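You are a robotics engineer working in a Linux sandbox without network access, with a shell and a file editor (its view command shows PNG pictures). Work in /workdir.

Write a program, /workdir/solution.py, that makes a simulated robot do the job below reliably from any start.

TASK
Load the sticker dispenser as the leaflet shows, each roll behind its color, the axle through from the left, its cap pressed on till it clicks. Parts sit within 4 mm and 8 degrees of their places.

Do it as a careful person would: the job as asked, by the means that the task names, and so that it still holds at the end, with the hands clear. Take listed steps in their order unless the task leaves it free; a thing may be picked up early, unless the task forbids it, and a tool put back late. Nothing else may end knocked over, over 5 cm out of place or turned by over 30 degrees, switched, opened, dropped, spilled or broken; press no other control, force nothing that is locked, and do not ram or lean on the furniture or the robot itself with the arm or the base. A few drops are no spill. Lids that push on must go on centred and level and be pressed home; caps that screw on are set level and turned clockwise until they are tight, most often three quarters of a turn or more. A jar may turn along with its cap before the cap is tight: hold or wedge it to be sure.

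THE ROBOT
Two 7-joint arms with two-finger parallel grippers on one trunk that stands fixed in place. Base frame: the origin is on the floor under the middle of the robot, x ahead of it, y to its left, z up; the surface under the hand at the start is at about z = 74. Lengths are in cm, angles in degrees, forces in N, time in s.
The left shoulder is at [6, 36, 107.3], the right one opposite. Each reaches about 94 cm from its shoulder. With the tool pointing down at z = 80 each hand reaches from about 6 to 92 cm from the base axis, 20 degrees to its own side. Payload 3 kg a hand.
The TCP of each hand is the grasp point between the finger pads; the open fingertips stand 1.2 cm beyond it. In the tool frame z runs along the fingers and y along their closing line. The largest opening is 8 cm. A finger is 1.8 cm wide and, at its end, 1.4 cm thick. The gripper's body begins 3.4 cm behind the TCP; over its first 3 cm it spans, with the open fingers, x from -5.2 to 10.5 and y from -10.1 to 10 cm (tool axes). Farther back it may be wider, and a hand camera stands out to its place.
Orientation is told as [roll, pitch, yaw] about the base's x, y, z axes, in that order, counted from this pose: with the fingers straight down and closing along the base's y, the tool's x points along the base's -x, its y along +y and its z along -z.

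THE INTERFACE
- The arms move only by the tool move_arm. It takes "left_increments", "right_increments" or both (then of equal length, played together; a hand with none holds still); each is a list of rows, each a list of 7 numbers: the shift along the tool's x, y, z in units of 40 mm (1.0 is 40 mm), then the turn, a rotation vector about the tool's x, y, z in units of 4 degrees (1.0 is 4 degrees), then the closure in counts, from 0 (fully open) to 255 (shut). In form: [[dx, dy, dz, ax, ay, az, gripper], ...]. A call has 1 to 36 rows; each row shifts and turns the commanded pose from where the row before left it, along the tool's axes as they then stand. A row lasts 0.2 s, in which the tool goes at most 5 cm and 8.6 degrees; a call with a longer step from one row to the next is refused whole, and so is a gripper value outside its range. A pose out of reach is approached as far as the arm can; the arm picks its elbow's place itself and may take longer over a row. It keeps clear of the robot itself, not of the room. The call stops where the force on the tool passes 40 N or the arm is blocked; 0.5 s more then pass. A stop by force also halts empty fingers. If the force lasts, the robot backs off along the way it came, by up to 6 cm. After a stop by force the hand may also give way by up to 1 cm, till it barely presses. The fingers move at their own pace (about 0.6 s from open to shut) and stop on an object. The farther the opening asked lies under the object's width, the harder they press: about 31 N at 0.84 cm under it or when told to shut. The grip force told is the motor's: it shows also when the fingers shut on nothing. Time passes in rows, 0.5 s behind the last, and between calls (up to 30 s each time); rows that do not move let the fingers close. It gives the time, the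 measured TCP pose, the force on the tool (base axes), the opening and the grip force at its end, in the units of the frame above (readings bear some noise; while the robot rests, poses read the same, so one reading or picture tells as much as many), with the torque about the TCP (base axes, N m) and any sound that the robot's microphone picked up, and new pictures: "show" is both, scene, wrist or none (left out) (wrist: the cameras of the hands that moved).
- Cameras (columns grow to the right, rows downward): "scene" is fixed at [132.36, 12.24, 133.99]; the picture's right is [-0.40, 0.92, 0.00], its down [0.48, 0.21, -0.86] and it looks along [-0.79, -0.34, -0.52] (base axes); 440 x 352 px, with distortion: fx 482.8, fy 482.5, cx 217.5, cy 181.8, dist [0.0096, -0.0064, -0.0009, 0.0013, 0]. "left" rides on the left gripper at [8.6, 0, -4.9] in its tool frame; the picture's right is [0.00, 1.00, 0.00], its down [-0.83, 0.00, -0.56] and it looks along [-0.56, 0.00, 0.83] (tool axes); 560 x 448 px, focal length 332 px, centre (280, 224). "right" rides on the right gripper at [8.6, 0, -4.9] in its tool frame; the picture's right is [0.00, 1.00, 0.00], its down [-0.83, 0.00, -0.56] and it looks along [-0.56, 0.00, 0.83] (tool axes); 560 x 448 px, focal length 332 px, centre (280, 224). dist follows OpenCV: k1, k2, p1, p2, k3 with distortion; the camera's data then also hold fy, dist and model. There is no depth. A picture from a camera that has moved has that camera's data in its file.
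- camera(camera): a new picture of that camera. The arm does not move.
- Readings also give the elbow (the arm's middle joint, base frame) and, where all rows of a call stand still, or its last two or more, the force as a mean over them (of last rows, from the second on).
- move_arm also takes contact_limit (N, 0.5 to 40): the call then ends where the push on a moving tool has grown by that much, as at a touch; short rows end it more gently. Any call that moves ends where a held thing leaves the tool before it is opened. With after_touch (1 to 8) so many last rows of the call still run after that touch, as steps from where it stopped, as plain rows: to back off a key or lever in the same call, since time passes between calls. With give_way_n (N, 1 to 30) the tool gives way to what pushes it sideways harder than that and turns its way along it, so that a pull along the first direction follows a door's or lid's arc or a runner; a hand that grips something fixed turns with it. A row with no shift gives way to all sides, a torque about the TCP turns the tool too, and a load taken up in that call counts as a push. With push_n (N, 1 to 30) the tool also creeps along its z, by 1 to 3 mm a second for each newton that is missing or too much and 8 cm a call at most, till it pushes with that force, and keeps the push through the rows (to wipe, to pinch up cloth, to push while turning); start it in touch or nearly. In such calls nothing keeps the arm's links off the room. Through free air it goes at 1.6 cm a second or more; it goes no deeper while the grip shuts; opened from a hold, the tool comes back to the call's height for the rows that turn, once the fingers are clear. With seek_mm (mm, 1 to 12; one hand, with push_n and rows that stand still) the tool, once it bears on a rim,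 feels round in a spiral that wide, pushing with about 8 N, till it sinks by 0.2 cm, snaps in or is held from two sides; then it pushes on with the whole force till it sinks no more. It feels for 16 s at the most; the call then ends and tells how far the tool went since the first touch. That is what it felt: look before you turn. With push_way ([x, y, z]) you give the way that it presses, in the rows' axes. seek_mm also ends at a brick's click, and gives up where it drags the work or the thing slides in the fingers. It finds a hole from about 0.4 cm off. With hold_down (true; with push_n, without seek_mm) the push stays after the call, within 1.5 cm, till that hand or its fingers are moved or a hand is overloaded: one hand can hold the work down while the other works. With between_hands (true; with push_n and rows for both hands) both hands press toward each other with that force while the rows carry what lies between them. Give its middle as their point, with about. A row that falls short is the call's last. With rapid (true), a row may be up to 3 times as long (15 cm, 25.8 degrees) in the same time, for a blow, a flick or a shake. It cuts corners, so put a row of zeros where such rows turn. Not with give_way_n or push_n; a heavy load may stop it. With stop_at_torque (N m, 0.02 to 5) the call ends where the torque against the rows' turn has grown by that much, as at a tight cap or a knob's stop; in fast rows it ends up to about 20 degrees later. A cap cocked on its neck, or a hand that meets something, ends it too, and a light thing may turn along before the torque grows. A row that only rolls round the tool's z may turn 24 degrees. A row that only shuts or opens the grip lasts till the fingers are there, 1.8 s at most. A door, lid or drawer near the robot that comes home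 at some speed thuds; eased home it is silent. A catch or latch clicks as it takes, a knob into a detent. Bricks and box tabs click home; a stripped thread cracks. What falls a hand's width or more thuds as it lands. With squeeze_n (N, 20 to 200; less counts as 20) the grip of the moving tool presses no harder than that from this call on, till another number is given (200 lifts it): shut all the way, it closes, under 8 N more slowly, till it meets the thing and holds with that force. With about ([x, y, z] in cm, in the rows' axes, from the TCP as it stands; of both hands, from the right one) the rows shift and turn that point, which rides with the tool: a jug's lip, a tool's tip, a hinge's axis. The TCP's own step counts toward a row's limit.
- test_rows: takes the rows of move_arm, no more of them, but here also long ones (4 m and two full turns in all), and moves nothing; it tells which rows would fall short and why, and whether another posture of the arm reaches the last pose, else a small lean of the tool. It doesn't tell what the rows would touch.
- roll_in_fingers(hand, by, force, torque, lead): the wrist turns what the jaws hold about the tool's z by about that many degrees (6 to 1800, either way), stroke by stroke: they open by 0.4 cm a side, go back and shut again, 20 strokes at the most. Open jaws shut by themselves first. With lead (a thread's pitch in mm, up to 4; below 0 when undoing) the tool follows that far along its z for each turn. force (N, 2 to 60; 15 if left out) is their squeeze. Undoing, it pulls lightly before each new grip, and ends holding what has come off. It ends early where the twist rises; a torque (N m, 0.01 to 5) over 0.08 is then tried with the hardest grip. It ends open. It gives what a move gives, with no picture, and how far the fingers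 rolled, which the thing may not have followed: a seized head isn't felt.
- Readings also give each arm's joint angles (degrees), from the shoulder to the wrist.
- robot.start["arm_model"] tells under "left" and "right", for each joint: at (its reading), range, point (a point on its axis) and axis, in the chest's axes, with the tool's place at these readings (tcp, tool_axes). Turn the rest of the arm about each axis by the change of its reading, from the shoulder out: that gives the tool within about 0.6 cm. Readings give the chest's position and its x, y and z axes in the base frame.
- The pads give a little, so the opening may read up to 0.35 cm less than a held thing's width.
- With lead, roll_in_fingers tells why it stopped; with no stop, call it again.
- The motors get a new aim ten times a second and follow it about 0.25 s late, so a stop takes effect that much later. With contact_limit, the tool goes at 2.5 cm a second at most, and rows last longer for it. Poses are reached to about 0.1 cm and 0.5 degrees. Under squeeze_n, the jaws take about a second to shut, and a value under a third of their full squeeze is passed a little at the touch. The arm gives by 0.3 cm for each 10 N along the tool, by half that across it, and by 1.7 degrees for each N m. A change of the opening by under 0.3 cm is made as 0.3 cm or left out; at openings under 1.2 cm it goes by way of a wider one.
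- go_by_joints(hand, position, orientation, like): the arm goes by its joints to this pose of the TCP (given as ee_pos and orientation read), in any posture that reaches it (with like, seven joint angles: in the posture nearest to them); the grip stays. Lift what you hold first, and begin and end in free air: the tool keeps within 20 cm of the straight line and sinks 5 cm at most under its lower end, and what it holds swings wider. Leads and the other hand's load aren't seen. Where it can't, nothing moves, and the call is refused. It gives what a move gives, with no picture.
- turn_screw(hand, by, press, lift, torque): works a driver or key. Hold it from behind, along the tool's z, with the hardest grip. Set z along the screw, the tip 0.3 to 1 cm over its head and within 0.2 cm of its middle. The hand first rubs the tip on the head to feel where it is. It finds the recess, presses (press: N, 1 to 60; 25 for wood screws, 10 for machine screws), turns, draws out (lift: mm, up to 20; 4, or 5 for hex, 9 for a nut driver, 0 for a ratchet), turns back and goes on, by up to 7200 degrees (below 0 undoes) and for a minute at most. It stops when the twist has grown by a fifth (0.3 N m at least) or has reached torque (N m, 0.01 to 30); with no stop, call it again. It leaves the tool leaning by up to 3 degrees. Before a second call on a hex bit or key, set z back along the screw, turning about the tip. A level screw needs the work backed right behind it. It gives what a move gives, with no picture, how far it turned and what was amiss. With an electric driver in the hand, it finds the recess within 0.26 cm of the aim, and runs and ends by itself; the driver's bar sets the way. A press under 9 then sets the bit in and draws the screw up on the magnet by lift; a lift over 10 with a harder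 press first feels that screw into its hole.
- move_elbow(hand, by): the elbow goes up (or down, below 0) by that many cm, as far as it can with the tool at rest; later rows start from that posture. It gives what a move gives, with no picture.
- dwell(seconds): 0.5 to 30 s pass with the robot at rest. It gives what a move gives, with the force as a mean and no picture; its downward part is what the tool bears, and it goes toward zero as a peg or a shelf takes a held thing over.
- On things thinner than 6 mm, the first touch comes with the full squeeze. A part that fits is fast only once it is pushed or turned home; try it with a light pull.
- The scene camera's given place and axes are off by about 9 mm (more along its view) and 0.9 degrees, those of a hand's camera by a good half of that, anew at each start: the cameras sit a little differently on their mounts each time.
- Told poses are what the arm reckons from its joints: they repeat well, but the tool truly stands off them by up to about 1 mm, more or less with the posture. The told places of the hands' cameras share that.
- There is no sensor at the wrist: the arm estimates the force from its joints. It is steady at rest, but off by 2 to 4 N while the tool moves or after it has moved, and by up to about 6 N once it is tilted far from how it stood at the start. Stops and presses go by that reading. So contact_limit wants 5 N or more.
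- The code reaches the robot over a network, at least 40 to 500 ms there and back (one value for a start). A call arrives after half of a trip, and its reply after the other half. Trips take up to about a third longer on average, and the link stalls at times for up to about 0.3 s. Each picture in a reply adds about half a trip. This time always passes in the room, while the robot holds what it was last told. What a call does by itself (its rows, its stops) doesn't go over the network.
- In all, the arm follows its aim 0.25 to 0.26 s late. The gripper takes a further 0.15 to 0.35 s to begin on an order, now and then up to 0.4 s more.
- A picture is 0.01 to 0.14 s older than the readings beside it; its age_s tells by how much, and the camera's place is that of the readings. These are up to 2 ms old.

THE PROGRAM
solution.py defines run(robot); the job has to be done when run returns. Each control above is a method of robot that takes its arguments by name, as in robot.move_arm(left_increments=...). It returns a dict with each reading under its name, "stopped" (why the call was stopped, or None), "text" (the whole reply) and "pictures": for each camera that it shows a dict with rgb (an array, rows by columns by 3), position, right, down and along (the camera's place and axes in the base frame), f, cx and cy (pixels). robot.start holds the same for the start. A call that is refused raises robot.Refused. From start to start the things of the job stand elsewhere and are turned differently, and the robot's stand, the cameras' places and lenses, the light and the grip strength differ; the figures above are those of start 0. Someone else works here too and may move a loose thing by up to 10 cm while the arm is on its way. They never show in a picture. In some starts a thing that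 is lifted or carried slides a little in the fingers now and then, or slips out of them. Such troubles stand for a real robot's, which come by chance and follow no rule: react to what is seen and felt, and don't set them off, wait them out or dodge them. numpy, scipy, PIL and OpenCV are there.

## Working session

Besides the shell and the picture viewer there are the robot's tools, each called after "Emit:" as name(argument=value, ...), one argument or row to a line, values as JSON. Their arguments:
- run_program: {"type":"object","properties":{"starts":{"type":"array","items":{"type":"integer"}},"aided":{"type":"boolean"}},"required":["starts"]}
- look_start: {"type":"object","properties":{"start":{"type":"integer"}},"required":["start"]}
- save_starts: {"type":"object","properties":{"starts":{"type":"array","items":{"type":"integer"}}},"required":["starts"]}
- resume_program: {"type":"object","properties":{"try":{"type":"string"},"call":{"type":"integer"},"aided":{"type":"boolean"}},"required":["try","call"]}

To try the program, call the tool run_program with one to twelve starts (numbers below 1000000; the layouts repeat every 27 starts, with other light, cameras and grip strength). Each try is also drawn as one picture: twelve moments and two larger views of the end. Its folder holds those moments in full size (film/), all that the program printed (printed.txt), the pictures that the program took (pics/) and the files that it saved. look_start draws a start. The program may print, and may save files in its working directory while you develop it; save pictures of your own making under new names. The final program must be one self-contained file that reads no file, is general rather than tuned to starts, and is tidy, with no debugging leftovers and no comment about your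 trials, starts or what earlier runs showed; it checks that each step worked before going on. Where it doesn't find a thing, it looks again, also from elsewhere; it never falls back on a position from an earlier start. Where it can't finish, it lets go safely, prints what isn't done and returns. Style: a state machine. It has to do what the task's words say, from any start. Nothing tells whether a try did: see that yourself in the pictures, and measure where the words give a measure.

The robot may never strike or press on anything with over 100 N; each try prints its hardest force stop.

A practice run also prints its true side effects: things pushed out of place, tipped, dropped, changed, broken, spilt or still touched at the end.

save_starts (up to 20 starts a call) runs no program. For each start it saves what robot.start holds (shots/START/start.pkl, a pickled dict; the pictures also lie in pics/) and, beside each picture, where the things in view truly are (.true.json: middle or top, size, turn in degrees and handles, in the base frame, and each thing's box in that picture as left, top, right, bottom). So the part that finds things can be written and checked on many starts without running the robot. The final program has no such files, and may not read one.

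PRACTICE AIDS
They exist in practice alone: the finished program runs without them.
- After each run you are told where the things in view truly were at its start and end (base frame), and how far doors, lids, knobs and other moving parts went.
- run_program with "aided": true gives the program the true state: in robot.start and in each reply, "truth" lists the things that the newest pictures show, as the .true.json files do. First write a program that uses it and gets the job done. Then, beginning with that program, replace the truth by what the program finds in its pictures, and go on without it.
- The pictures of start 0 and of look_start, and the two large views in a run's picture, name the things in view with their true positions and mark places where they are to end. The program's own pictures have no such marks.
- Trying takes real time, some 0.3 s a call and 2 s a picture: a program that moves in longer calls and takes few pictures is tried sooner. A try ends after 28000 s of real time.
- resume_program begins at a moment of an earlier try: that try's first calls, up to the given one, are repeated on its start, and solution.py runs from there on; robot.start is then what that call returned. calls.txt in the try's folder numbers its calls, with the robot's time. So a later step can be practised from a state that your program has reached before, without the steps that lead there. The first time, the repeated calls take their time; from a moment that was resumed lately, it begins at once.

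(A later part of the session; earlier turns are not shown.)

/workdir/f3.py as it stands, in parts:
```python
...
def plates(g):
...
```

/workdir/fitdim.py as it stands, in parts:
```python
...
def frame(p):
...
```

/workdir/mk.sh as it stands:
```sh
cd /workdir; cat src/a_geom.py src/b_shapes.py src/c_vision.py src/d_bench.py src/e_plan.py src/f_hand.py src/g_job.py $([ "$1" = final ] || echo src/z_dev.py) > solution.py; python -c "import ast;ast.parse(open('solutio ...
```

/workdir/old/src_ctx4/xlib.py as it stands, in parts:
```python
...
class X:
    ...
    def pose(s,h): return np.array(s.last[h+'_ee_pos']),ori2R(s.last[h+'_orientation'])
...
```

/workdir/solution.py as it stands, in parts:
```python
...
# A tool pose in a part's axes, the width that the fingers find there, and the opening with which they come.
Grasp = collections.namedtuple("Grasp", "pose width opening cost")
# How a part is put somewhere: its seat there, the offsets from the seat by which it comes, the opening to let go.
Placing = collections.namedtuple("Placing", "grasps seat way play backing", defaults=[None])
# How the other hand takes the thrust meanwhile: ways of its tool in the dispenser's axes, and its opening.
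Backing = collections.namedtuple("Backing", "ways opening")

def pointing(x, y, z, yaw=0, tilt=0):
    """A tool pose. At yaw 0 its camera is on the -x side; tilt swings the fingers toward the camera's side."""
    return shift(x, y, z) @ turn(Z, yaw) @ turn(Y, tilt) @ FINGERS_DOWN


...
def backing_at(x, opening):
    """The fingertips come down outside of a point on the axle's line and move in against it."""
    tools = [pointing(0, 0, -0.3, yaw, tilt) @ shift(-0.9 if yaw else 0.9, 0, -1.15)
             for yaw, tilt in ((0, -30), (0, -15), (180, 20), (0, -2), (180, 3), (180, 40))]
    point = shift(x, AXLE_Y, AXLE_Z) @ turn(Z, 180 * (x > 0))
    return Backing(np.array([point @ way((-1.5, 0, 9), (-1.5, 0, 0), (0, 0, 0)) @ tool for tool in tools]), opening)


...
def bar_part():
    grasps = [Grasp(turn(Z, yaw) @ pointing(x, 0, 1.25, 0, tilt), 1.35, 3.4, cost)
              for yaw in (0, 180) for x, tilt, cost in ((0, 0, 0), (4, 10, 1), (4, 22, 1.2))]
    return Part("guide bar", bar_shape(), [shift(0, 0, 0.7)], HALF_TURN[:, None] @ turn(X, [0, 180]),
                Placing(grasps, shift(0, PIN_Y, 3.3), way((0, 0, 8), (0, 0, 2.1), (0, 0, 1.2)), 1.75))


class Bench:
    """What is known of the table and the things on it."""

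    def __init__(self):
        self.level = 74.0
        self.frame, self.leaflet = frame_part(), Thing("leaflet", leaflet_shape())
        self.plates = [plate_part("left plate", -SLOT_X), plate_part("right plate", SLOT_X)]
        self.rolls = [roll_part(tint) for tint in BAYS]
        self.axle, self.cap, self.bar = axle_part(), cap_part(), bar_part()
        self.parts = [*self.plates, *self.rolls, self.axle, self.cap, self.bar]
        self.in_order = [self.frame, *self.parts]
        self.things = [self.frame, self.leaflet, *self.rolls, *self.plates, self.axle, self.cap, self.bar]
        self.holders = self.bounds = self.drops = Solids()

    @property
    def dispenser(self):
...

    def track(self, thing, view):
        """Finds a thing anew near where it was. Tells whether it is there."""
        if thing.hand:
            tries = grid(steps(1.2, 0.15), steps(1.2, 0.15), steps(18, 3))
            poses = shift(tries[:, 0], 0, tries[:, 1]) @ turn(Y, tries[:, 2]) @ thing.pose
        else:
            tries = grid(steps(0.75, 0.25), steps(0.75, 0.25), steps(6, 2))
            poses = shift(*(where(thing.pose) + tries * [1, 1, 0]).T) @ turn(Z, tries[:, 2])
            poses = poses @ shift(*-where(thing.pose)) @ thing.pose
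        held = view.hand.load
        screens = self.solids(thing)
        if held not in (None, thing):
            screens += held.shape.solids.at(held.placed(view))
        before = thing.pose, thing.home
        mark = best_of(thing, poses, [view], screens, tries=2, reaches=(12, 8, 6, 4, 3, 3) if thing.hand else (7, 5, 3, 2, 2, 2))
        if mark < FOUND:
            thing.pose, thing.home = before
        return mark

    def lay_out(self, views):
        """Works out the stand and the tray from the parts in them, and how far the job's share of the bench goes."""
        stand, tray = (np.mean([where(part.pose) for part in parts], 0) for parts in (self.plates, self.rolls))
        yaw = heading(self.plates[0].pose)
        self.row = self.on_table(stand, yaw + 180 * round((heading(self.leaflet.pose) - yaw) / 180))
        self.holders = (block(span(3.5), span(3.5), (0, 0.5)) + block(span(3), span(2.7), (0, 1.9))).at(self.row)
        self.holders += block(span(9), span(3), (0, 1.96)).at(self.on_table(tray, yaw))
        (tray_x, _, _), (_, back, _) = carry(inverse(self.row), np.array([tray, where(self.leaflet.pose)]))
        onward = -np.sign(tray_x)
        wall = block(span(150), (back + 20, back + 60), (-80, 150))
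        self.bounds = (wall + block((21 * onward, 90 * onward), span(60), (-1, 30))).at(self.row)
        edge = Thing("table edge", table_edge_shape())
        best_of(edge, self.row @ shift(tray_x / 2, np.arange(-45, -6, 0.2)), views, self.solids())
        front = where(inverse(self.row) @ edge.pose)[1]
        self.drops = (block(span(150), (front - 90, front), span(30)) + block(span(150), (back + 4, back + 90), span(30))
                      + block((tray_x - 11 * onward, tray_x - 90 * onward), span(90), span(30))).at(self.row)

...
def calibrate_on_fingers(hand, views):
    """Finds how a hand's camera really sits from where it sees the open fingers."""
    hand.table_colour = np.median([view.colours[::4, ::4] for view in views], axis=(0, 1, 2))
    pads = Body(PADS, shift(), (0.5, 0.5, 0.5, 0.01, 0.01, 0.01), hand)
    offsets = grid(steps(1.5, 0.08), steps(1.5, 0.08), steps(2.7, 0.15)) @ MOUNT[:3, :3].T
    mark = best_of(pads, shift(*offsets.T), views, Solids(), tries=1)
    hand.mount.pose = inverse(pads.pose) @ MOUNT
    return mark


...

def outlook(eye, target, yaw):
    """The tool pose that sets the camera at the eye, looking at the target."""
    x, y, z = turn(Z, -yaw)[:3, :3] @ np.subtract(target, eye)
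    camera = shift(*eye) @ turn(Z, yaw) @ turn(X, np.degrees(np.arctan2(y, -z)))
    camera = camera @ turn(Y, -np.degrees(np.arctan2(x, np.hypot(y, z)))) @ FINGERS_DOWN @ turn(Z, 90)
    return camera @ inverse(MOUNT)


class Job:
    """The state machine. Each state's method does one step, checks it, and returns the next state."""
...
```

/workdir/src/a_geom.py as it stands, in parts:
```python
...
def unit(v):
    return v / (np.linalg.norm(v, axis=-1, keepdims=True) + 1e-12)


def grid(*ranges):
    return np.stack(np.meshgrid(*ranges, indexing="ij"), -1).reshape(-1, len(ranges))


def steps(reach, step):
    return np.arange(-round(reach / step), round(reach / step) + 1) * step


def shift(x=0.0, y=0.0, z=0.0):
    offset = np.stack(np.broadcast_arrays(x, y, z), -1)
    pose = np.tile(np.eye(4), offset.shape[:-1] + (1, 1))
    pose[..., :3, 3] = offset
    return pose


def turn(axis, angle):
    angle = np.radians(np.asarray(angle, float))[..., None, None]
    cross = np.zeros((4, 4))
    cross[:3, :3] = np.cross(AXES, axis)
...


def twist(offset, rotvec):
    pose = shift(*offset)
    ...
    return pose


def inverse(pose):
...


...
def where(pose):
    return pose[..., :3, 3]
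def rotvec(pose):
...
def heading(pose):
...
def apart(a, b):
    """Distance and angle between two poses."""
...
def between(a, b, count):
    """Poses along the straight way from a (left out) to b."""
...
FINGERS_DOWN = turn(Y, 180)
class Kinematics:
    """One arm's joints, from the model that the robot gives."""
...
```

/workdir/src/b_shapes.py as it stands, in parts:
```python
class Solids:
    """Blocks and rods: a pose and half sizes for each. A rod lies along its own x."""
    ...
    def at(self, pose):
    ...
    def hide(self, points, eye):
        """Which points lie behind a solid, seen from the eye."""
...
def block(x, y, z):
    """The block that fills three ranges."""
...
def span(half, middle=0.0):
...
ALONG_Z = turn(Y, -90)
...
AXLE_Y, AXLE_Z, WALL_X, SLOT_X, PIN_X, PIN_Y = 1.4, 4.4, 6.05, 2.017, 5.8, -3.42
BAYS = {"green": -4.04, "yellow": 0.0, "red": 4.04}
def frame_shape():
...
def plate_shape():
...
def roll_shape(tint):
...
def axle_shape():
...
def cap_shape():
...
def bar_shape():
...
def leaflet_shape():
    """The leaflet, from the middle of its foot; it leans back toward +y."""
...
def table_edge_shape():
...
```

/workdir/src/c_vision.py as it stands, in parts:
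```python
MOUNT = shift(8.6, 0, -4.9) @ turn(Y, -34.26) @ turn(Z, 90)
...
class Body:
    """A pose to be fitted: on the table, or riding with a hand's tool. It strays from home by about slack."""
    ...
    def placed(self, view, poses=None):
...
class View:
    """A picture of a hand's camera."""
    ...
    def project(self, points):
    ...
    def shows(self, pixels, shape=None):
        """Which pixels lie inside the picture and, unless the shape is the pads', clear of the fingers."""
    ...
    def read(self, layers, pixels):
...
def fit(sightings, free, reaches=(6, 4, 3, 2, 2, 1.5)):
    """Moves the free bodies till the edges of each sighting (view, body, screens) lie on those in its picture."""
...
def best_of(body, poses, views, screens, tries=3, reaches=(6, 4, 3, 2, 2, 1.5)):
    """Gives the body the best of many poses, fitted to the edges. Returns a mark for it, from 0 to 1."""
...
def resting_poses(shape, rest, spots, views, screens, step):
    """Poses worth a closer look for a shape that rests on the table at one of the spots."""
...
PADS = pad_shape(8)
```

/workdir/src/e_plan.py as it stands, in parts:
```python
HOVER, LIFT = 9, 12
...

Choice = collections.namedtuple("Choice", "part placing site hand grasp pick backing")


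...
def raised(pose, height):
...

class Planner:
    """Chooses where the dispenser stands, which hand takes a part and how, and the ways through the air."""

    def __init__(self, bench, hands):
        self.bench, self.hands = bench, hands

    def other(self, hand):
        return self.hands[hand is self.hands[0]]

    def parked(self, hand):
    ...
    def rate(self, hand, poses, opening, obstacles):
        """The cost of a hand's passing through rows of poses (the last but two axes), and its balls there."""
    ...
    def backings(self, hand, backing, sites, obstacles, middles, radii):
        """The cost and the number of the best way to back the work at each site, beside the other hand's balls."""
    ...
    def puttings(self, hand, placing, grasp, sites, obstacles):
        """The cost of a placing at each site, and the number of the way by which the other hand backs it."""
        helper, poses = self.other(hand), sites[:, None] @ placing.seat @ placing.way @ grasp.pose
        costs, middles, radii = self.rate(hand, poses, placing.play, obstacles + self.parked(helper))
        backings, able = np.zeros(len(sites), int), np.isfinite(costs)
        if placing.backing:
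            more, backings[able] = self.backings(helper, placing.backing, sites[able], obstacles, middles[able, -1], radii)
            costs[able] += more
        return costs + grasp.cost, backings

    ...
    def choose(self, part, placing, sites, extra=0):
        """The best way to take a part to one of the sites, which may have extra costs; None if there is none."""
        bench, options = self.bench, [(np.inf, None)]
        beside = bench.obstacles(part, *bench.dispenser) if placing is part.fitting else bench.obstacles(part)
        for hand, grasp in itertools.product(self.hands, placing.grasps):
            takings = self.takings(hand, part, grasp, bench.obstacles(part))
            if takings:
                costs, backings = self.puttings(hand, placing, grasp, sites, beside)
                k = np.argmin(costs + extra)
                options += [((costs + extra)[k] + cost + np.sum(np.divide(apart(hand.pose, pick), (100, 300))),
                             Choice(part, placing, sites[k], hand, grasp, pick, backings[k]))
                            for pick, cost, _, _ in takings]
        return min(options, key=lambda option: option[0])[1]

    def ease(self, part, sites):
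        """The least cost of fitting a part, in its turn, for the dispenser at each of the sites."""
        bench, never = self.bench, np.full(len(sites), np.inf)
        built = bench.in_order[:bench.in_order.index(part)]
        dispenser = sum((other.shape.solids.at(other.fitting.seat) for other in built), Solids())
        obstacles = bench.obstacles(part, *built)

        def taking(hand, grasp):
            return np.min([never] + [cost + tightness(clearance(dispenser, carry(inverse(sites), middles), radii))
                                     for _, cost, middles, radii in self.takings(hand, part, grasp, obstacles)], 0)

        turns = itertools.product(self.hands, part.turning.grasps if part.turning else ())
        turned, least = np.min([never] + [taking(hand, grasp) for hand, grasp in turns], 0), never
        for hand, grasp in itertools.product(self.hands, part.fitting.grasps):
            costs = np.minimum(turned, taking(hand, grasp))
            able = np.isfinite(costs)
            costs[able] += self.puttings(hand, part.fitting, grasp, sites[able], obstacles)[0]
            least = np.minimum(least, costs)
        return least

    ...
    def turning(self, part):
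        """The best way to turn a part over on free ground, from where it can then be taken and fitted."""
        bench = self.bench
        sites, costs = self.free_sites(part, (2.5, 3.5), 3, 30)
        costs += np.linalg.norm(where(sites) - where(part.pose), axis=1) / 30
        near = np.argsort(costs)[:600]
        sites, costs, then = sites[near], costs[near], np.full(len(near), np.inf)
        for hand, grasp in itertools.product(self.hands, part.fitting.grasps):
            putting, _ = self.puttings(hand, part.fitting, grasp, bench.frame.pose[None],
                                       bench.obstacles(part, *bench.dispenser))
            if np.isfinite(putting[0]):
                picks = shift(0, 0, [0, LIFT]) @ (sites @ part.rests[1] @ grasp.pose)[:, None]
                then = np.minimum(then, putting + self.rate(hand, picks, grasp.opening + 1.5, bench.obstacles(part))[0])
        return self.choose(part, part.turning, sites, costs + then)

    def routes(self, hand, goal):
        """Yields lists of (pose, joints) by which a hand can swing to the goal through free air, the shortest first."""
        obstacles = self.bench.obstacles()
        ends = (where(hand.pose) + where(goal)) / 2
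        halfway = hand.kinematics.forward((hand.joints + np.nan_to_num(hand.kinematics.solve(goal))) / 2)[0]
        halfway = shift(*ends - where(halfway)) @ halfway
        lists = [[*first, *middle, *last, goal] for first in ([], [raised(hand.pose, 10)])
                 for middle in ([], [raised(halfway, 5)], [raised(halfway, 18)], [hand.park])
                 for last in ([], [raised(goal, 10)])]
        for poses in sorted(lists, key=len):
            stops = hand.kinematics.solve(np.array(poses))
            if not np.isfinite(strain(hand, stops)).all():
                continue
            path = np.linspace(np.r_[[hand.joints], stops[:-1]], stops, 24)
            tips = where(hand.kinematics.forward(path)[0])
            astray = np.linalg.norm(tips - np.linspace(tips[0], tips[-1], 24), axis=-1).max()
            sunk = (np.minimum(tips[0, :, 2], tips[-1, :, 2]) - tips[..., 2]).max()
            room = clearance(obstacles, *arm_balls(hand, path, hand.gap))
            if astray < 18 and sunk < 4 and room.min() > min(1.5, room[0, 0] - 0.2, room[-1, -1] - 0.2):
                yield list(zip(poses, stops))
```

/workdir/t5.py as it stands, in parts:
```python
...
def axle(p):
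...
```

```bash
cd /workdir; cat > src/d_bench.py <<'E'


# How far a fit may shift and turn a thing.
ON_TABLE = (1, 1, 0.002, 0.005, 0.005, 10)
UPRIGHT = (1, 1, 0.5, 0.15, 0.15, 10)
ANYHOW = (1, 1, 1, 10, 10, 10)
IN_FINGERS = (0.5, 0.04, 0.5, 0.4, 8, 0.4)
FOUND = 0.17
TRUNK = (block((-40, 18), span(50), (0, 76)) + block((-40, 5), span(10), (0, 150))
         + Solids(shift(6, span(36), 60) @ ALONG_Z, [(55, 8, 8)] * 2, [True] * 2))
HALF_TURN = turn(Z, [0, 180])
SPINS = turn(X, np.arange(0, 360, 15))

# A tool pose in a part's axes, the width that the fingers find there, and the opening with which they come.
Grasp = collections.namedtuple("Grasp", "pose width opening cost")
# How a part is put at a site: its seat there, the offsets from the seat by which it comes, the opening to let go.
Placing = collections.namedtuple("Placing", "grasps seat way play backing", defaults=[None])
# How the other hand takes the thrust meanwhile: ways of its tool in the dispenser's axes, and its opening.
Backing = collections.namedtuple("Backing", "ways opening")


def pointing(x, y, z, yaw=0, tilt=0):
    """A tool pose. At yaw 0 its camera is on the -x side; tilt swings the fingers toward the camera's side."""
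    return shift(x, y, z) @ turn(Z, yaw) @ turn(Y, tilt) @ FINGERS_DOWN


def way(*offsets):
    return shift(*np.transpose(offsets))


class Thing(Body):
    """Something on the bench. rests: how it may stand on the table, first the way that it is laid out."""

    def __init__(self, name, shape, rests=(shift(),)):
        super().__init__(shape, None, ON_TABLE)
        self.name, self.rests = name, rests


class Part(Thing):
    """likeness: the turns that leave it as it is. turning: how it is laid down anew where it lies wrong for fitting."""

    def __init__(self, name, shape, rests, likeness, fitting, turning=None):
        super().__init__(name, shape, rests)
        self.likeness, self.fitting, self.turning, self.seated = likeness.reshape(-1, 4, 4), fitting, turning, False

    def is_at(self, pose):
        """Whether the part sits within 4 mm and 8 degrees of a pose."""
        alike = self.pose @ self.likeness
        return any(distance < 0.4 and angle < 8 for distance, angle in (apart(other, pose) for other in alike))


def backing_at(x, opening):
    """The fingertips come down outside of a point on the axle's line and move in against it."""
    tools = [pointing(0, 0, -0.3, yaw, tilt) @ shift(-0.9 if yaw else 0.9, 0, -1.15)
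             for yaw, tilt in ((0, -30), (0, -15), (180, 20), (0, -2), (180, 3), (180, 40))]
    point = shift(x, AXLE_Y, AXLE_Z) @ turn(Z, 180 * (x > 0))
    return Backing(np.array([point @ way((-1.5, 0, 9), (-1.5, 0, 0), (0, 0, 0)) @ tool for tool in tools]), opening)


def laying(grasps, rest, play, lean=0, gap=0.1):
    """A part is set down on the table, leaning by so much from the rest into which it then drops."""
    return Placing(grasps, rest, way((0, 0, 7), (0, 0, gap)) @ turn(Y, lean), play)


def frame_part():
    by_cradle = [Grasp(pointing(0, AXLE_Y, 2.6, yaw, tilt), 4.86, 6.4, abs(tilt) / 10)
                 for yaw in (0, 180) for tilt in (0, -10, 10)]
    by_ribs = [Grasp(pointing(0, AXLE_Y, 3.0, yaw, tilt), 5.04, 5.7, 1 + abs(tilt) / 10)
               for yaw in (-90, 90) for tilt in (0, -8, 8)]
    return Part("frame", frame_shape(), [shift()], shift(),
                Placing(by_cradle + by_ribs, shift(), way((0, 0, 11), (0, 0, 0)), 5.9))


def plate_part(name, x):
    grasps = [Grasp(pointing(0, 0, 2.5, yaw, tilt), 7.0, 8, abs(tilt - 5) / 20)
              for yaw in (0, 180) for tilt in (5, -10, 20, 32)]
    by_corners = [Grasp(turn(Z, yaw) @ pointing(1.37, 0, 2.9, 0, 44), 7.0, 8, 3) for yaw in (0, 180)]
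    flat = [Grasp(pointing(1.1, 0, 0, 0, 90), 7.0, 8, 0)]
    rests = [shift(0, 0, 4.3), shift(0, 0, 0.2) @ ALONG_Z]
    return Part(name, plate_shape(), rests, HALF_TURN,
                Placing(grasps + by_corners, shift(x, AXLE_Y, 4.9), way((0, 0, 9), (0, 0, 2.3), (0, 0, 0)), 7.9),
                laying(flat, rests[1], 8))


def roll_part(tint):
    grasps = [Grasp(pointing(0, 0, 0.65, yaw), 5.55, 7.2, 0) for yaw in (0, 180)]
    flat = [Grasp(pointing(0.45, 0, 0.3, 0, 58), 5.55, 7.2, 0)]
    rests = [shift(0, 0, 3.7), shift(0, 0, 2.8), shift(0, 0, 1.25) @ ALONG_Z]
    return Part(tint + " roll", roll_shape(tint), rests, HALF_TURN[:, None] @ SPINS,
                Placing(grasps, shift(BAYS[tint], AXLE_Y, 4.35), way((0, 0, 8), (0, 0, 0.42)), 6.6),
                laying(grasps + flat, rests[1], 6.6, -6, 0.2))


def axle_part():
    grasps = [Grasp(pointing(-7.05, 0, 0.35, yaw, tilt), 2.15, 3.8, cost)
              for yaw, tilt, cost in ((180, 9, 0), (180, 18, 0.3), (180, 1, 0.5), (0, 0, 1))]
    rests = [shift(0, 0, 2.28), shift(0, 0, 0.8) @ turn(Y, 2.7)]
    return Part("axle", axle_shape(), rests, SPINS,
                Placing(grasps, shift(-0.22, AXLE_Y, AXLE_Z),
                        way((0, 0, 10), (-15.5, 0, 7), (-15.5, 0, 0), (0, 0, 0)), 3.4, backing_at(WALL_X + 0.1, 3)),
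                laying(grasps, rests[1], 3.4))


def cap_part():
    lying = [Grasp(pointing(0.55, 0, 0.55, yaw, tilt), 2.15, 3.8, cost)
             for yaw, tilt, cost in ((180, -15, 0), (0, 15, 0), (180, -2, 0.3), (0, 2, 0.3))]
    standing = [Grasp(turn(Z, yaw) @ pointing(0.7, 0, 0, 0, 68), 2.15, 4, 0) for yaw in (0,)]
    rests = [shift(0, 0, 1) @ ALONG_Z, shift(0, 0, 1.1)]
    return Part("cap", cap_shape(), rests, SPINS,
                Placing(lying, shift(WALL_X + 1, AXLE_Y, AXLE_Z), way((2.5, 0, 7), (2.5, 0, 0), (0, 0, 0)), 3.4,
                        backing_at(-7.8, 0)),
                laying(standing + lying, rests[1], 3.0, -24, 0.55))


def bar_part():
    grasps = [Grasp(turn(Z, yaw) @ pointing(x, 0, 1.25, 0, tilt), 1.35, 3.4, cost)
              for yaw in (0, 180) for x, tilt, cost in ((0, 0, 0), (4, 10, 1), (4, 22, 1.2))]
    rests = [shift(0, 0, 0.7)]
    return Part("guide bar", bar_shape(), rests, HALF_TURN[:, None] @ turn(X, [0, 180]),
                Placing(grasps, shift(0, PIN_Y, 3.3), way((0, 0, 8), (0, 0, 2.1), (0, 0, 1.2)), 1.75),
                laying(grasps, rests[0], 3))


class Bench:
    """What is known of the table and the things on it."""

    def __init__(self):
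        self.level = 74.0
        self.frame, self.leaflet = frame_part(), Thing("leaflet", leaflet_shape())
        self.plates = [plate_part("left plate", -SLOT_X), plate_part("right plate", SLOT_X)]
        self.rolls = [roll_part(tint) for tint in BAYS]
        self.axle, self.cap, self.bar = axle_part(), cap_part(), bar_part()
        self.parts = [*self.plates, *self.rolls, self.axle, self.cap, self.bar]
        self.in_order = [self.frame, *self.parts]
        self.things = [self.frame, self.leaflet, *self.rolls, *self.plates, self.axle, self.cap, self.bar]
        self.holders = self.bounds = self.drops = Solids()

    @property
    def dispenser(self):
        return [self.frame] + [part for part in self.parts if part.seated]

    def solids(self, *left_out):
        for part in self.dispenser[1:]:
            part.pose = None if self.frame.pose is None else self.frame.pose @ part.fitting.seat
        return sum((thing.shape.solids.at(thing.pose) for thing in self.things
                    if thing.pose is not None and not thing.hand and thing not in left_out), self.holders)

    def obstacles(self, *left_out):
        return self.solids(*left_out) + self.bounds + TRUNK + block(span(200), span(200), (0, self.level))

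    def on_table(self, middle, yaw):
        return shift(middle[0], middle[1], self.level) @ turn(Z, yaw)

    def search(self, thing, views, rests, slack=ON_TABLE, middle=(65, -5), reach=50):
        """Looks for a thing in the pictures, within reach of a point of the table. Tells whether it is there."""
        step = 1.0 if thing is self.leaflet else 0.6
        spots = grid(steps(reach, step), steps(reach, step), [0]) + [middle[0], middle[1], self.level]
        spots = spots[(self.bounds + self.drops).distance(spots) > 0]
        screens, results, thing.slack = self.solids(thing), [], slack
        for rest in rests:
            poses = resting_poses(thing.shape, rest, spots, views, screens, step)
            results.append((best_of(thing, poses, views, screens, tries=4), thing.pose, thing.home))
        thing.mark, pose, thing.home = max(results, key=lambda result: result[0])
        thing.pose = pose if thing.mark > FOUND else None
        return thing.pose is not None

    def track(self, thing, view, slack=ON_TABLE):
        """Finds a thing anew near where it was. Tells whether it is there."""
        if thing.hand:
            tries = grid(steps(1.2, 0.15), steps(1.2, 0.15), steps(18, 3))
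            poses = shift(tries[:, 0], 0, tries[:, 1]) @ turn(Y, tries[:, 2]) @ thing.pose
        else:
            tries = grid(steps(0.75, 0.25), steps(0.75, 0.25), steps(6, 2))
            poses = shift(*(where(thing.pose) + tries * [1, 1, 0]).T) @ turn(Z, tries[:, 2])
            poses = poses @ shift(*-where(thing.pose)) @ thing.pose
        held, screens, before, thing.slack = view.hand.load, self.solids(thing), thing.pose, slack
        if held not in (None, thing):
            screens += held.shape.solids.at(held.placed(view))
        thing.mark = best_of(thing, poses, [view], screens, 2, (12, 8, 6, 4, 3, 3) if thing.hand else (7, 5, 3, 2, 2, 2))
        if thing.mark < FOUND:
            thing.pose = before
        return thing.mark >= FOUND

    def lay_out(self, views):
        """Works out the stand and the tray from the parts in them, and how far the job's share of the bench goes."""
        stand, tray = (np.mean([where(part.pose) for part in parts], 0) for parts in (self.plates, self.rolls))
        yaw = heading(self.plates[0].pose)
        row = self.on_table(stand, yaw + 180 * round((heading(self.leaflet.pose) - yaw) / 180))
        self.holders = (block(span(3.5), span(3.5), (0, 0.5)) + block(span(3), span(2.7), (0, 1.9))).at(row)
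        self.holders += block(span(9), span(3), (0, 1.96)).at(self.on_table(tray, yaw))
        (tray_x, _, _), (_, back, _) = carry(inverse(row), np.array([tray, where(self.leaflet.pose)]))
        onward = -np.sign(tray_x)
        wall = block(span(150), (back + 20, back + 60), (-80, 150))
        self.bounds = (wall + block((21 * onward, 90 * onward), span(60), (-1, 30))).at(row)
        edge = Body(table_edge_shape(), None, UPRIGHT)
        best_of(edge, row @ shift(tray_x / 2, np.arange(-45, -6, 0.2)), views, self.solids())
        front = where(inverse(row) @ edge.pose)[1]
        self.drops = (block(span(150), (front - 90, front), span(30)) + block(span(150), (back + 4, back + 90), span(30))
                      + block((tray_x - 11 * onward, tray_x - 90 * onward), span(90), span(30))).at(row)

    def add_cradle(self):
        cradle = block(span(5.5), span(1.5), (0, 0.5)) + block(span(4.5), span(1.0), (0, 1.7))
        self.holders += cradle.at(self.on_table(where(self.axle.pose), heading(self.axle.pose)))


def calibrate_on_fingers(hand, views):
    """Finds how a hand's camera really sits from where it sees the open fingers."""
    hand.table_colour = np.median([view.colours[::4, ::4] for view in views], axis=(0, 1, 2))
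    pads = Body(PADS, shift(), (0.5, 0.5, 0.5, 0.01, 0.01, 0.01), hand)
    offsets = grid(steps(1.5, 0.08), steps(1.5, 0.08), steps(2.7, 0.15)) @ MOUNT[:3, :3].T
    hand.mount.pose = MOUNT
    best_of(pads, shift(*offsets.T), views, Solids(), tries=1)
    hand.mount.pose = inverse(pads.pose) @ MOUNT


def calibrate(bench, views, reaches):
    """Fits the cameras' mounts, the table's height and the things found so far to all the pictures at once."""
    hands = {view.hand: Body(PADS, shift(), ON_TABLE, view.hand) for view in views}
    things = [thing for thing in bench.things if thing.pose is not None and thing is not bench.leaflet]
    sightings = [(view, hands[view.hand], Solids()) for view in views]
    sightings += [(view, thing, bench.solids(thing)) for view in views for thing in things]
    for thing in things:
        thing.slack = UPRIGHT
    fit(sightings, [hand.mount for hand in hands] + things, reaches)
    bench.level = np.median([where(thing.pose)[2] - where(thing.rests[0])[2] for thing in things])
    for thing in things:
        yaw = heading(thing.pose @ inverse(thing.rests[0]))
        thing.pose = thing.home = bench.on_table(where(thing.pose), yaw) @ thing.rests[0]
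    around = carry(bench.frame.pose, grid(steps(14, 1), steps(12, 1), [0]))
    for hand in hands:
        colours = []
        for view in views:
            pixels = view.project(around)
            bare = view.shows(pixels) & ~bench.solids().hide(around, where(view.camera)) & (view.hand is hand)
            colours.append(view.read(view.colours, pixels[bare]))
        hand.table_colour = np.median(np.concatenate(colours), 0)
E
cat > src/f_hand.py <<'E'


TOUCH = 12


class Setback(Exception):
    """A step that did not work out."""


class Hand:
    """One arm with its gripper and camera.

    pose is where the tool is read to be, aim where it was last sent, trail the way by which it came from free air.
    """

    def __init__(self, robot, side, park):
        self.robot, self.side, self.park = robot, side, park
        self.kinematics = Kinematics(robot.start, side)
        self.mount = Body(None, MOUNT, [0.5] * 6, self)
        self.table_colour = self.load = None
        self.note(robot.start)
        self.aim, self.opening, self.trail = self.pose, 8, []

    def note(self, reply):
        spin = Rotation.from_euler("xyz", reply[self.side + "_orientation"], degrees=True).as_rotvec()
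        self.pose = twist(reply[self.side + "_ee_pos"], spin) @ FINGERS_DOWN
        self.joints = np.array(reply[self.side + "_joint angles"])
        self.gap = reply[self.side + "_finger_gap"]

    def look(self):
        return View(self, self.robot.camera(camera=self.side)["pictures"][self.side], self.gap)

    def rows(self, goal, count):
        poses = np.r_[[self.aim], between(self.aim, goal, count)]
        closure = round(255 * (1 - self.opening / 8))
        return [[*(where(step) / 4).tolist(), *(np.degrees(rotvec(step)) / 4).tolist(), closure]
                for step in inverse(poses[:-1]) @ poses[1:]]

    def slide(self, goal, stride=2.5, **limits):
        """Moves the tool straight to the goal."""
        distance, angle = apart(self.aim, goal)
        move(self.robot, {self: goal}, int(np.clip(np.ceil(max(distance / stride, angle / 5)), 1, 36)), **limits)

    def feel(self, goal):
        """Moves the tool slowly toward the goal till it touches something. Returns how far it is short."""
        self.slide(goal, 0.5, contact_limit=TOUCH)
        return apart(self.pose, goal)[0]

    def advance(self, goal, leeway=0.4):
        """Feels its way to the goal, in among the things."""
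        self.trail.append(self.aim)
        if self.feel(goal) > leeway:
            raise Setback(f"the {self.side} hand met something on its way")

    def withdraw(self):
        while self.trail:
            self.slide(self.trail[-1], 1.5)
            self.trail.pop()

    def settle(self, goal):
        """Takes up what the arm lags behind its aim."""
        for _ in range(3):
            distance, angle = apart(self.pose, goal)
            if distance + angle / 8 < 0.08:
                break
            self.aim = self.pose
            self.slide(goal)

    def grip(self, opening):
        self.opening = opening
        self.slide(self.aim)

    def swing(self, goal, joints):
        """Goes to the goal by the joints."""
        angles = Rotation.from_matrix((goal @ FINGERS_DOWN)[:3, :3]).as_euler("xyz", degrees=True)
        reply = self.robot.go_by_joints(hand=self.side, position=where(goal).tolist(), orientation=angles.tolist(),
                                        like=joints.tolist())
        self.note(self.robot.dwell(seconds=0.5))
        self.aim = self.pose if reply["stopped"] else goal
        if reply["stopped"]:
            raise Setback(reply["stopped"])


def move(robot, goals, count, **limits):
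    """Moves one or both hands straight to their goals in so many rows. Any stop but a touch is a setback."""
    rows = {hand.side + "_increments": hand.rows(goal, count) for hand, goal in goals.items()}
    reply = robot.move_arm(**rows, **limits)
    for hand, goal in goals.items():
        hand.note(reply)
        hand.aim = hand.pose if reply["stopped"] else goal
    if reply["stopped"] and "as was asked" not in reply["stopped"]:
        raise Setback(reply["stopped"])
    return reply
E
cat > src/g_job.py <<'E'


# For each hand: where its camera stands, the point of the table that it looks at, and its yaw.
OUTLOOKS = {"right": [((44, -20, 117), (47, -19), 0), ((60, -17, 116), (76, -17), 0), ((58, -22, 114), (60, 2), 80)],
            "left": [((44, 6, 117), (48, 2), -10), ((58, 12, 116), (75, 6), -20), ((52, 4, 115), (58, -26), -75)]}
NUDGES = [(0, 0)] + [(reach * np.cos(angle), reach * np.sin(angle)) for reach, first in ((0.14, 0), (0.28, 0.5))
                     for angle in (np.array([0, 2, 1, 3]) + first) * np.pi / 2]
PATIENCE = 8

State = enum.Enum("State", "SURVEY PLAN APPROACH GRASP CARRY BACK_UP INSERT PRESS RELEASE VERIFY "
                           "RECOVER PUT_BACK SEARCH STAND_CLEAR END")


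class Job:
    """The state machine. Each state's method does one step, checks it, and returns the next state."""

    def __init__(self, robot):
        self.robot, self.bench = robot, Bench()
        self.hands = [Hand(robot, "right", pointing(42, -28, 130)), Hand(robot, "left", pointing(42, 30, 130))]
        self.planner = Planner(self.bench, self.hands)
        self.views, self.lost = [], {}
        self.choice = self.site = None
        self.surveyed, self.setbacks = False, 0

    def run(self):
        state = State.SURVEY
        while state is not State.END:
            try:
                state = getattr(self, state.name.lower())()
            except (Setback, self.robot.Refused) as setback:
                print(f"Setback in {state.name}: {setback}")
                self.setbacks += 1
                state = (State.RECOVER if self.setbacks < PATIENCE else
                         State.STAND_CLEAR if self.setbacks < PATIENCE + 4 else State.END)
        missing = [part.name for part in self.bench.parts if not part.seated]
        print("Not in place: " + ", ".join(missing) if missing else "The dispenser is loaded.")

    # Moving about and looking.

    def travel(self, hand, goal):
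        if max(np.divide(apart(hand.aim, goal), (3, 15))) < 1:
            return hand.slide(goal)
        for route in self.planner.routes(hand, goal):
            try:
                hand.swing(*route[0])
            except self.robot.Refused:
                continue
            for stop in route[1:]:
                hand.swing(*stop)
            return
        raise Setback(f"no free way for the {hand.side} arm")

    def park(self, hand):
        if apart(hand.aim, hand.park)[0] > 1:
            self.travel(hand, hand.park)

    def look_from(self, hand, pose):
        self.park(self.planner.other(hand))
        self.travel(hand, pose)
        if hand.opening < 8:
            hand.grip(8)
        return hand.look()

    def look_round(self):
        """Pictures of the whole bench, each time from a little elsewhere."""
        aside = turn(Z, 100 * self.setbacks)[:3, 0] * 5 * (self.setbacks > 0)
        return [self.look_from(hand, outlook(eye + aside, (*target, self.bench.level) + 2 * aside, yaw))
                for hand in self.hands for eye, target, yaw in OUTLOOKS[hand.side]]

    def lose(self, thing, pose):
        self.lost[thing], thing.pose = where(pose), None

    def sight(self, thing, view, slack=ON_TABLE):
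        if not self.bench.track(thing, view, slack):
            self.lose(thing, thing.pose)
            raise Setback(f"the {thing.name} is not where it should be")

    def holding(self):
        return abs(self.choice.hand.gap - self.choice.grasp.width) < 0.5

    def check_grip(self):
        if not self.holding():
            raise Setback(f"the {self.choice.part.name} is not in the fingers")

    def let_go(self, opening):
        part, hand = self.choice.part, self.choice.hand
        hand.grip(opening)
        hand.load, part.hand, part.pose = None, None, hand.pose @ part.pose

    def tool_poses(self):
        """The way of the tool for the part as it lies in the fingers."""
        choice = self.choice
        return choice.site @ choice.placing.way @ choice.placing.seat @ inverse(choice.part.pose)

    def lead_in(self, start, end, leeway):
        """Leads the part from start to end, feeling about where it catches. Tells whether it got there."""
        hand = self.choice.hand
        along, length = unit(where(end) - where(start)), apart(start, end)[0]
        across = np.array([np.cross(along, end[:3, 1]), end[:3, 1]])
        hand.trail.append(start)
        for nudge in NUDGES:
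            aside = shift(*np.array(nudge) @ across)
            hand.settle(aside @ start)
            missing = hand.feel(aside @ end)
            self.check_grip()
            if missing < leeway:
                return True
            start = shift(*-min(missing + 0.8, length) * along) @ end
            hand.slide(aside @ start, 0.5)
        return False

    # The states.

    def survey(self):
        bench = self.bench
        for hand in self.hands:
            hand.slide(raised(hand.aim, max(1, 108 - where(hand.aim)[2])))
        self.views += self.look_round()
        for hand in self.hands:
            calibrate_on_fingers(hand, [view for view in self.views if view.hand is hand])
        bench.clear()
        for thing in bench.things:
            if thing is bench.axle:
                bench.lay_out(self.views)
            if not bench.search(thing, self.views, thing.rests[:1], UPRIGHT):
                raise Setback(f"the {thing.name} is not to be seen")
            if thing is bench.frame:
                calibrate(bench, self.views, (10, 8, 6, 4, 3, 2, 2))
            if thing is bench.axle:
                bench.add_cradle()
        calibrate(bench, self.views, (3, 2, 2, 1.5))
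        self.surveyed, self.setbacks = True, 0
        return State.PLAN

    def plan(self):
        bench, planner = self.bench, self.planner
        part = next((part for part in bench.parts if not part.seated), None)
        if part is None:
            return State.STAND_CLEAR
        if part is bench.parts[0] and not self.frame_in_place():
            self.site = planner.site()
            if self.site is None:
                raise Setback("there is no place to load the dispenser")
            if not self.frame_in_place():
                part = bench.frame
        site = self.site if part is bench.frame else bench.frame.pose
        self.choice = planner.choose(part, part.fitting, site[None]) or (part.turning and planner.turning(part))
        if not self.choice:
            self.lose(part, part.pose)
            raise Setback(f"there is no way to take the {part.name}")
        return State.APPROACH

    def frame_in_place(self):
        return self.site is not None and max(np.divide(apart(self.site, self.bench.frame.pose), (1.5, 6))) < 1

    def approach(self):
        choice = self.choice
        self.sight(choice.part, self.look_from(choice.hand, raised(choice.pick, HOVER)))
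        return State.GRASP

    def grasp(self):
        part, hand, grasp, pick = self.choice.part, self.choice.hand, self.choice.grasp, self.choice.pick
        hand.opening = grasp.opening
        hand.slide(raised(pick, HOVER - 2))
        hand.trail = [raised(pick, LIFT)]
        hand.advance(pick)
        hand.settle(pick)
        self.probe("before")
        hand.grip(0)
        self.choice.origin, hand.load, part.hand, part.pose = part.pose, part, hand, inverse(grasp.pose)
        self.check_grip()
        self.probe("closed")
        hand.withdraw()
        self.check_grip()
        return State.CARRY

    def carry(self):
        choice, bench = self.choice, self.bench
        self.travel(choice.hand, self.tool_poses()[0])
        self.check_grip()
        view = choice.hand.look()
        if choice.part is not bench.frame:
            bench.track(choice.part, view, IN_FINGERS)
        if self.assembling():
            self.sight(bench.frame, view)
            choice.site = bench.frame.pose
        return State.BACK_UP if choice.placing.backing else State.INSERT

    def assembling(self):
        return self.choice.placing is self.choice.part.fitting and self.choice.part is not self.bench.frame

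    def back_up(self):
        hand, backing = self.choice.hand, self.choice.placing.backing
        helper = self.planner.other(hand)
        above, behind, against = self.choice.site @ backing.ways[self.choice.backing]
        hand.slide(self.tool_poses()[-3])
        helper.grip(backing.opening)
        self.travel(helper, above)
        helper.advance(behind)
        helper.advance(against, 0.5)
        return State.INSERT

    def insert(self):
        part, hand = self.choice.part, self.choice.hand
        *_, start, end = self.tool_poses()
        pressed = self.choice.placing is self.bench.cap.fitting
        if pressed:
            end = shift(*0.2 * self.choice.site[:3, 0]) @ end
        hand.advance(start)
        if not self.lead_in(start, end, 0.9 if part is self.bench.frame else 0.3):
            raise Setback(f"the {part.name} does not go in")
        self.probe("in")
        return State.PRESS if pressed else State.RELEASE

    def press(self):
        hand, onward = self.choice.hand, self.choice.site[:3, 0]
        helper = self.planner.other(hand)

        def close_in(by, helper_by):
            goals = {hand: shift(*-by * onward) @ hand.aim, helper: shift(*helper_by * onward) @ helper.aim}
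            return move(self.robot, goals, 1).get("heard")

        clicked = any(close_in(0.12, 0.12) for _ in range(10))
        close_in(-0.2, -0.5)
        if not clicked:
            raise Setback("the cap does not click")
        return State.RELEASE

    def release(self):
        hand = self.choice.hand
        helper = self.planner.other(hand)
        self.let_go(self.choice.placing.play)
        self.choice.part.pose = self.choice.site @ self.choice.placing.seat
        self.choice.part.seated = self.assembling()
        hand.trail = [raised(hand.aim, HOVER)]
        helper.withdraw()
        self.park(helper)
        hand.withdraw()
        return State.VERIFY

    def verify(self):
        choice, part, bench = self.choice, self.choice.part, self.bench
        view = self.look_from(choice.hand, choice.hand.aim)
        if not self.assembling():
            self.sight(part, view)
            return State.PLAN
        self.sight(bench.frame, view)
        part.seated, part.pose = False, bench.frame.pose @ part.fitting.seat
        self.sight(part, view, UPRIGHT)
        if not part.is_at(bench.frame.pose @ part.fitting.seat):
            self.lose(part, part.pose)
            raise Setback(f"the {part.name} does not sit right")
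        part.seated, self.setbacks = True, 0
        return State.PLAN

    def recover(self):
        """Gets the hands out into free air, and decides how to go on."""
        if not self.choice:
            return State.SEARCH if self.surveyed else State.SURVEY
        part, hand = self.choice.part, self.choice.hand
        helper = self.planner.other(hand)
        if hand.load and not self.holding():
            if hand.gap > 0.4 and apart(hand.pose, self.choice.pick)[0] > 1:
                hand.feel(raised(hand.aim, self.bench.level + 2 - where(hand.aim)[2]))
            self.let_go(self.choice.grasp.opening if hand.gap > 0.4 else 0)
            self.lose(part, part.pose)
            hand.trail = [raised(hand.aim, max(1, self.bench.level + 16 - where(hand.aim)[2]))]
        elif not hand.load and not part.seated and part.pose is not None:
            self.lose(part, part.pose)
        helper.withdraw()
        self.park(helper)
        hand.withdraw()
        if not hand.load:
            return State.SEARCH
        self.choice.tries += 1
        return State.PUT_BACK if self.lost or self.choice.tries > 1 else State.CARRY

    def put_back(self):
        choice, hand = self.choice, self.choice.hand
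        end = choice.origin @ inverse(choice.part.pose)
        self.travel(hand, raised(end, LIFT))
        if not self.lead_in(raised(end, LIFT), end, 0.9):
            hand.feel(end)
        self.let_go(choice.grasp.opening)
        self.lose(choice.part, choice.part.pose)
        hand.withdraw()
        return State.SEARCH

    def search(self):
        """Looks for the lost things: from near by where each was last, then over the whole bench."""
        for thing in sorted(self.lost, key=self.bench.things.index):
            last = self.lost[thing]
            views = [self.look_from(hand, pose) for hand, pose in self.planner.vantages(last)]
            if not (self.bench.locate(thing, views, last, 14) or self.bench.locate(thing, views + self.look_round(), last, 60)):
                raise Setback(f"the {thing.name} is not to be found")
            del self.lost[thing]
        return State.PLAN

    def stand_clear(self):
        for hand in self.hands:
            hand.withdraw()
        if any(hand.load for hand in self.hands):
            self.put_back()
        for hand in self.hands:
            self.park(hand)
        return State.END


def run(robot):
    Job(robot).run()
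E
python - <<'E'
def sub(f,a,b,n=1):
    s=open(f).read();assert s.count(a)>=1,(f,a);open(f,'w').write(s.replace(a,b) if n==0 else s.replace(a,b,n))
f='src/e_plan.py'
sub(f,'''Choice = collections.namedtuple("Choice", "part placing site hand grasp pick backing")
''','''
@dataclasses.dataclass
class Choice:
    """A part's trip. hold is the tool's pose in the part's axes, origin the part's pose as it was taken."""

    part: Part
    placing: Placing
    site: np.ndarray
    hand: object
    grasp: Grasp
    hold: np.ndarray
    backing: int
    origin: np.ndarray = None
    tries: int = 0

    @property
    def pick(self):
        return (self.part.pose if self.origin is None else self.origin) @ self.hold
''')
sub(f,"sites[:, None] @ placing.seat @ placing.way @ grasp.pose","sites[:, None] @ placing.way @ placing.seat @ grasp.pose")
sub(f,"Choice(part, placing, sites[k], hand, grasp, pick, backings[k])","Choice(part, placing, sites[k], hand, grasp, inverse(part.pose) @ pick, backings[k])")
sub(f,"(sites @ part.rests[1] @ grasp.pose)","(sites @ part.turning.seat @ grasp.pose)")
sub(f,"part.turning.grasps if part.turning else ()","part.turning.grasps if part is bench.cap else ()")
sub(f,'''class Planner:''','''def outlook(eye, target, yaw):
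    """The tool pose that sets the camera at the eye, looking at the target."""
    x, y, z = turn(Z, -yaw)[:3, :3] @ np.subtract(target, eye)
    camera = shift(*eye) @ turn(Z, yaw) @ turn(X, np.degrees(np.arctan2(y, -z)))
    camera = camera @ turn(Y, -np.degrees(np.arctan2(x, np.hypot(y, z)))) @ FINGERS_DOWN @ turn(Z, 90)
    return camera @ inverse(MOUNT)


class Planner:''')
sub(f,'''    def routes(self''','''    def vantages(self, point):
        """A few hands and poses that give pictures of the table round a point from different sides."""
        target, yaws = np.array([*point[:2], self.bench.level]), np.arange(0, 360, 30)
        poses = np.array([outlook(target + turn(Z, yaw)[:3, :3] @ (-15, 0, 29), target, yaw) for yaw in yaws])
        costs = np.array([self.rate(hand, poses[:, None], 8, self.bench.obstacles() + self.parked(self.other(hand)))[0]
                          for hand in self.hands])
        chosen = []
        while len(chosen) < 4 and np.isfinite(costs.min()):
            side, k = np.unravel_index(costs.argmin(), costs.shape)
            chosen.append((side, k))
            costs[:, abs((yaws - yaws[k] + 180) % 360 - 180) < 50] = np.inf
        return [(self.hands[side], poses[k]) for side, k in sorted(chosen)]

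    def routes(self''')
f='src/d_bench.py'
sub(f,'''        self.holders = self.bounds = self.drops = Solids()

''','''        self.clear()

    def clear(self):
        self.holders = self.bounds = self.drops = Solids()
        for thing in self.things:
            thing.pose = None

''')
sub(f,'''    def track(self''','''    def locate(self, part, views, middle, reach):
        if self.search(part, views, part.rests, ON_TABLE, middle, reach):
            return True
        return False

    def track(self''')
E
cat > src/z_dev.py <<'E'


import pickle,time,traceback,builtins
np.set_printoptions(suppress=True,precision=2,linewidth=220)
LOG=open('log.txt','w');REC=[];LAST={}
def log(*a): builtins.print(*a,file=LOG,flush=True)
def print(*a): builtins.print(*[str(x)[:150] for x in a]);log('##',*a)
class Spy:
    def __init__(s,r): s.r=r;s.start=r.start;s.Refused=r.Refused;s.n=0
    def __getattr__(s,k):
        def call(**a):
            try: r=getattr(s.r,k)(**a)
            except s.Refused as e: log('  REFUSED',k,str(e)[:200]);raise
            s.n+=1
            if k=='camera': LAST.update(truth=r.get('truth',[]),pic=r['pictures'][a['camera']],n=s.n)
            elif k!='dwell':
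                for h in ('left','right'):
                    if h+'_increments' in a or a.get('hand')==h:
                        log(f'  {s.n}',k[:2],h[0],r['time_s'],r[h+'_ee_pos'],'F',r[h+'_wrist_force'],'g',r[h+'_finger_gap'],[round(v) for v in r[h+'_joint angles']] if k[0]=='g' else '',(r['stopped'] or '').replace('the force on the tool changed by as much as was asked','TOUCH').replace('; the commanded pose is now the measured one','').replace("; the commanded pose now lies on the row's line",'').replace('stopped in ','')[:90],r.get('heard') or '')
            return r
        return call
_look=Hand.look
def look(h):
    v=_look(h);v.raw=dict(pic=LAST['pic'],truth=LAST['truth'],gap=v.gap,side=h.side,n=LAST['n']);return v
Hand.look=look
def _wrap(cls,name):
    f=getattr(cls,name)
    def g(self,*a,**k):
        t=time.process_time()
        try: return f(self,*a,**k)
        finally:
            c=self.choice
            if name=='plan' and c and c.origin is None and c.part.pose is not None: log('PLANNED',c.part.name,c.hand.side,'turn' if c.placing is c.part.turning else '',[g is c.grasp for g in c.placing.grasps].index(True),where(c.pick),'->',where(c.site),round(float(heading(c.site))),'%.0fs'%(time.process_time()-t))
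    setattr(cls,name,lambda self,*a,**k:(log(name.upper()),LAST.update(state=name,job=self),g(self,*a,**k))[2])
for st in State:
    if st is not State.END: _wrap(Job,st.name.lower())
WORD={'frame':'frame','left plate':'plate','right plate':'plate','axle':'dispenser axle','cap':'cap','guide bar':'bar','leaflet':'leaflet',**{c+' roll':c for c in BAYS}}
def _err(thing,view,truth=None):
    T=[t for t in truth or view.raw['truth'] if WORD[thing.name] in t['name']]
    if thing.pose is None: return 'none '+str([(t['centre'],t['yaw'],t['tilt']) for t in T])
    P=thing.placed(view)@shift(0,0,3*(thing.name=='frame'))
    if not T: return 'at %s %.1f tilt %.1f'%(where(P),heading(P),np.degrees(np.arcsin(P[2,0])))
    t=min(T,key=lambda t:np.linalg.norm(t['centre']-where(P)))
    return 'err %s yaw %.1f tilt %.1f/%s'%(P[:3,:3].T@(where(P)-t['centre']),(heading(P)-t['yaw']+45)%90-45,np.degrees(np.arcsin(np.clip(P[2,0],-1,1))),t.get('tilt'))
def _state(b): return dict(level=b.level,solids=[vars(s) for s in (b.holders,b.bounds,b.drops)],things=[(t.pose,t.hand and t.hand.side,getattr(t,'seated',0)) for t in b.things],hands={h.side:(h.mount.pose,h.table_colour) for h in LAST['job'].hands},state=LAST['state'])
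_track=Bench.track
def track(b,thing,view,slack=ON_TABLE):
    st=_state(b);p0=thing.pose;e0=_err(thing,view) if thing.hand else '';m=_track(b,thing,view,slack)
    d=inverse(p0)@thing.pose
    log('TRACK',len(REC),LAST['state'][:4],thing.name,'held' if thing.hand else '','%.2f'%thing.mark,'moved',where(d),np.degrees(rotvec(d)).round(1),_err(thing,view),'PRIOR '+e0 if e0 else '')
    REC.append(dict(st,name=thing.name,views=[view.raw],result=thing.pose,mark=thing.mark,slack=slack))
    if thing.hand and KEEP: thing.pose=p0
    return m
KEEP=True
Bench.track=track
def probe(job,tag):
    c=job.choice;p0=c.part.pose;LAST['state']=tag
    if c.part is job.bench.frame and tag!='before': return
    job.bench.track(c.part,c.hand.look(),IN_FINGERS if c.part.hand else ON_TABLE);c.part.pose=p0
Job.probe=probe
_locate=Bench.locate
def locate(b,thing,views,middle,reach):
    st=_state(b);t=time.process_time();m=_locate(b,thing,views,middle,reach);T=[t for v in views for t in v.raw['truth']]
    log('LOCATE',len(REC),thing.name,len(views),'%.2f'%thing.mark,_err(thing,views[-1],T)[:150],None if thing.pose is None else where(thing.pose),'%.0fs'%(time.process_time()-t))
    REC.append(dict(st,name=thing.name,views=[v.raw for v in views],result=thing.pose,mark=thing.mark,middle=middle,reach=reach))
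    return m
Bench.locate=locate
_run=run
def run(robot):
    try: _run(Spy(robot))
    except Exception: builtins.print(traceback.format_exc()[-900:]);log('## CRASH')
    pickle.dump(REC,open('rec.pkl','wb'))
E
cat > lg.sh <<'E'
for d in runs/$1*/; do echo "== $d"; grep -E "${3:-TRACK|##|row |PLANNED|REFUSED|snap|LOCATE}" $d/log.txt | sed 's/(.* hand)//; s/  */ /g' | cut -c1-${2:-150}; done
E
sh mk.sh; df -h /workdir | tail -1; du -sh runs
```

```text
/dev/vda        252G  2.5G   79G   4% /
936M	runs
```

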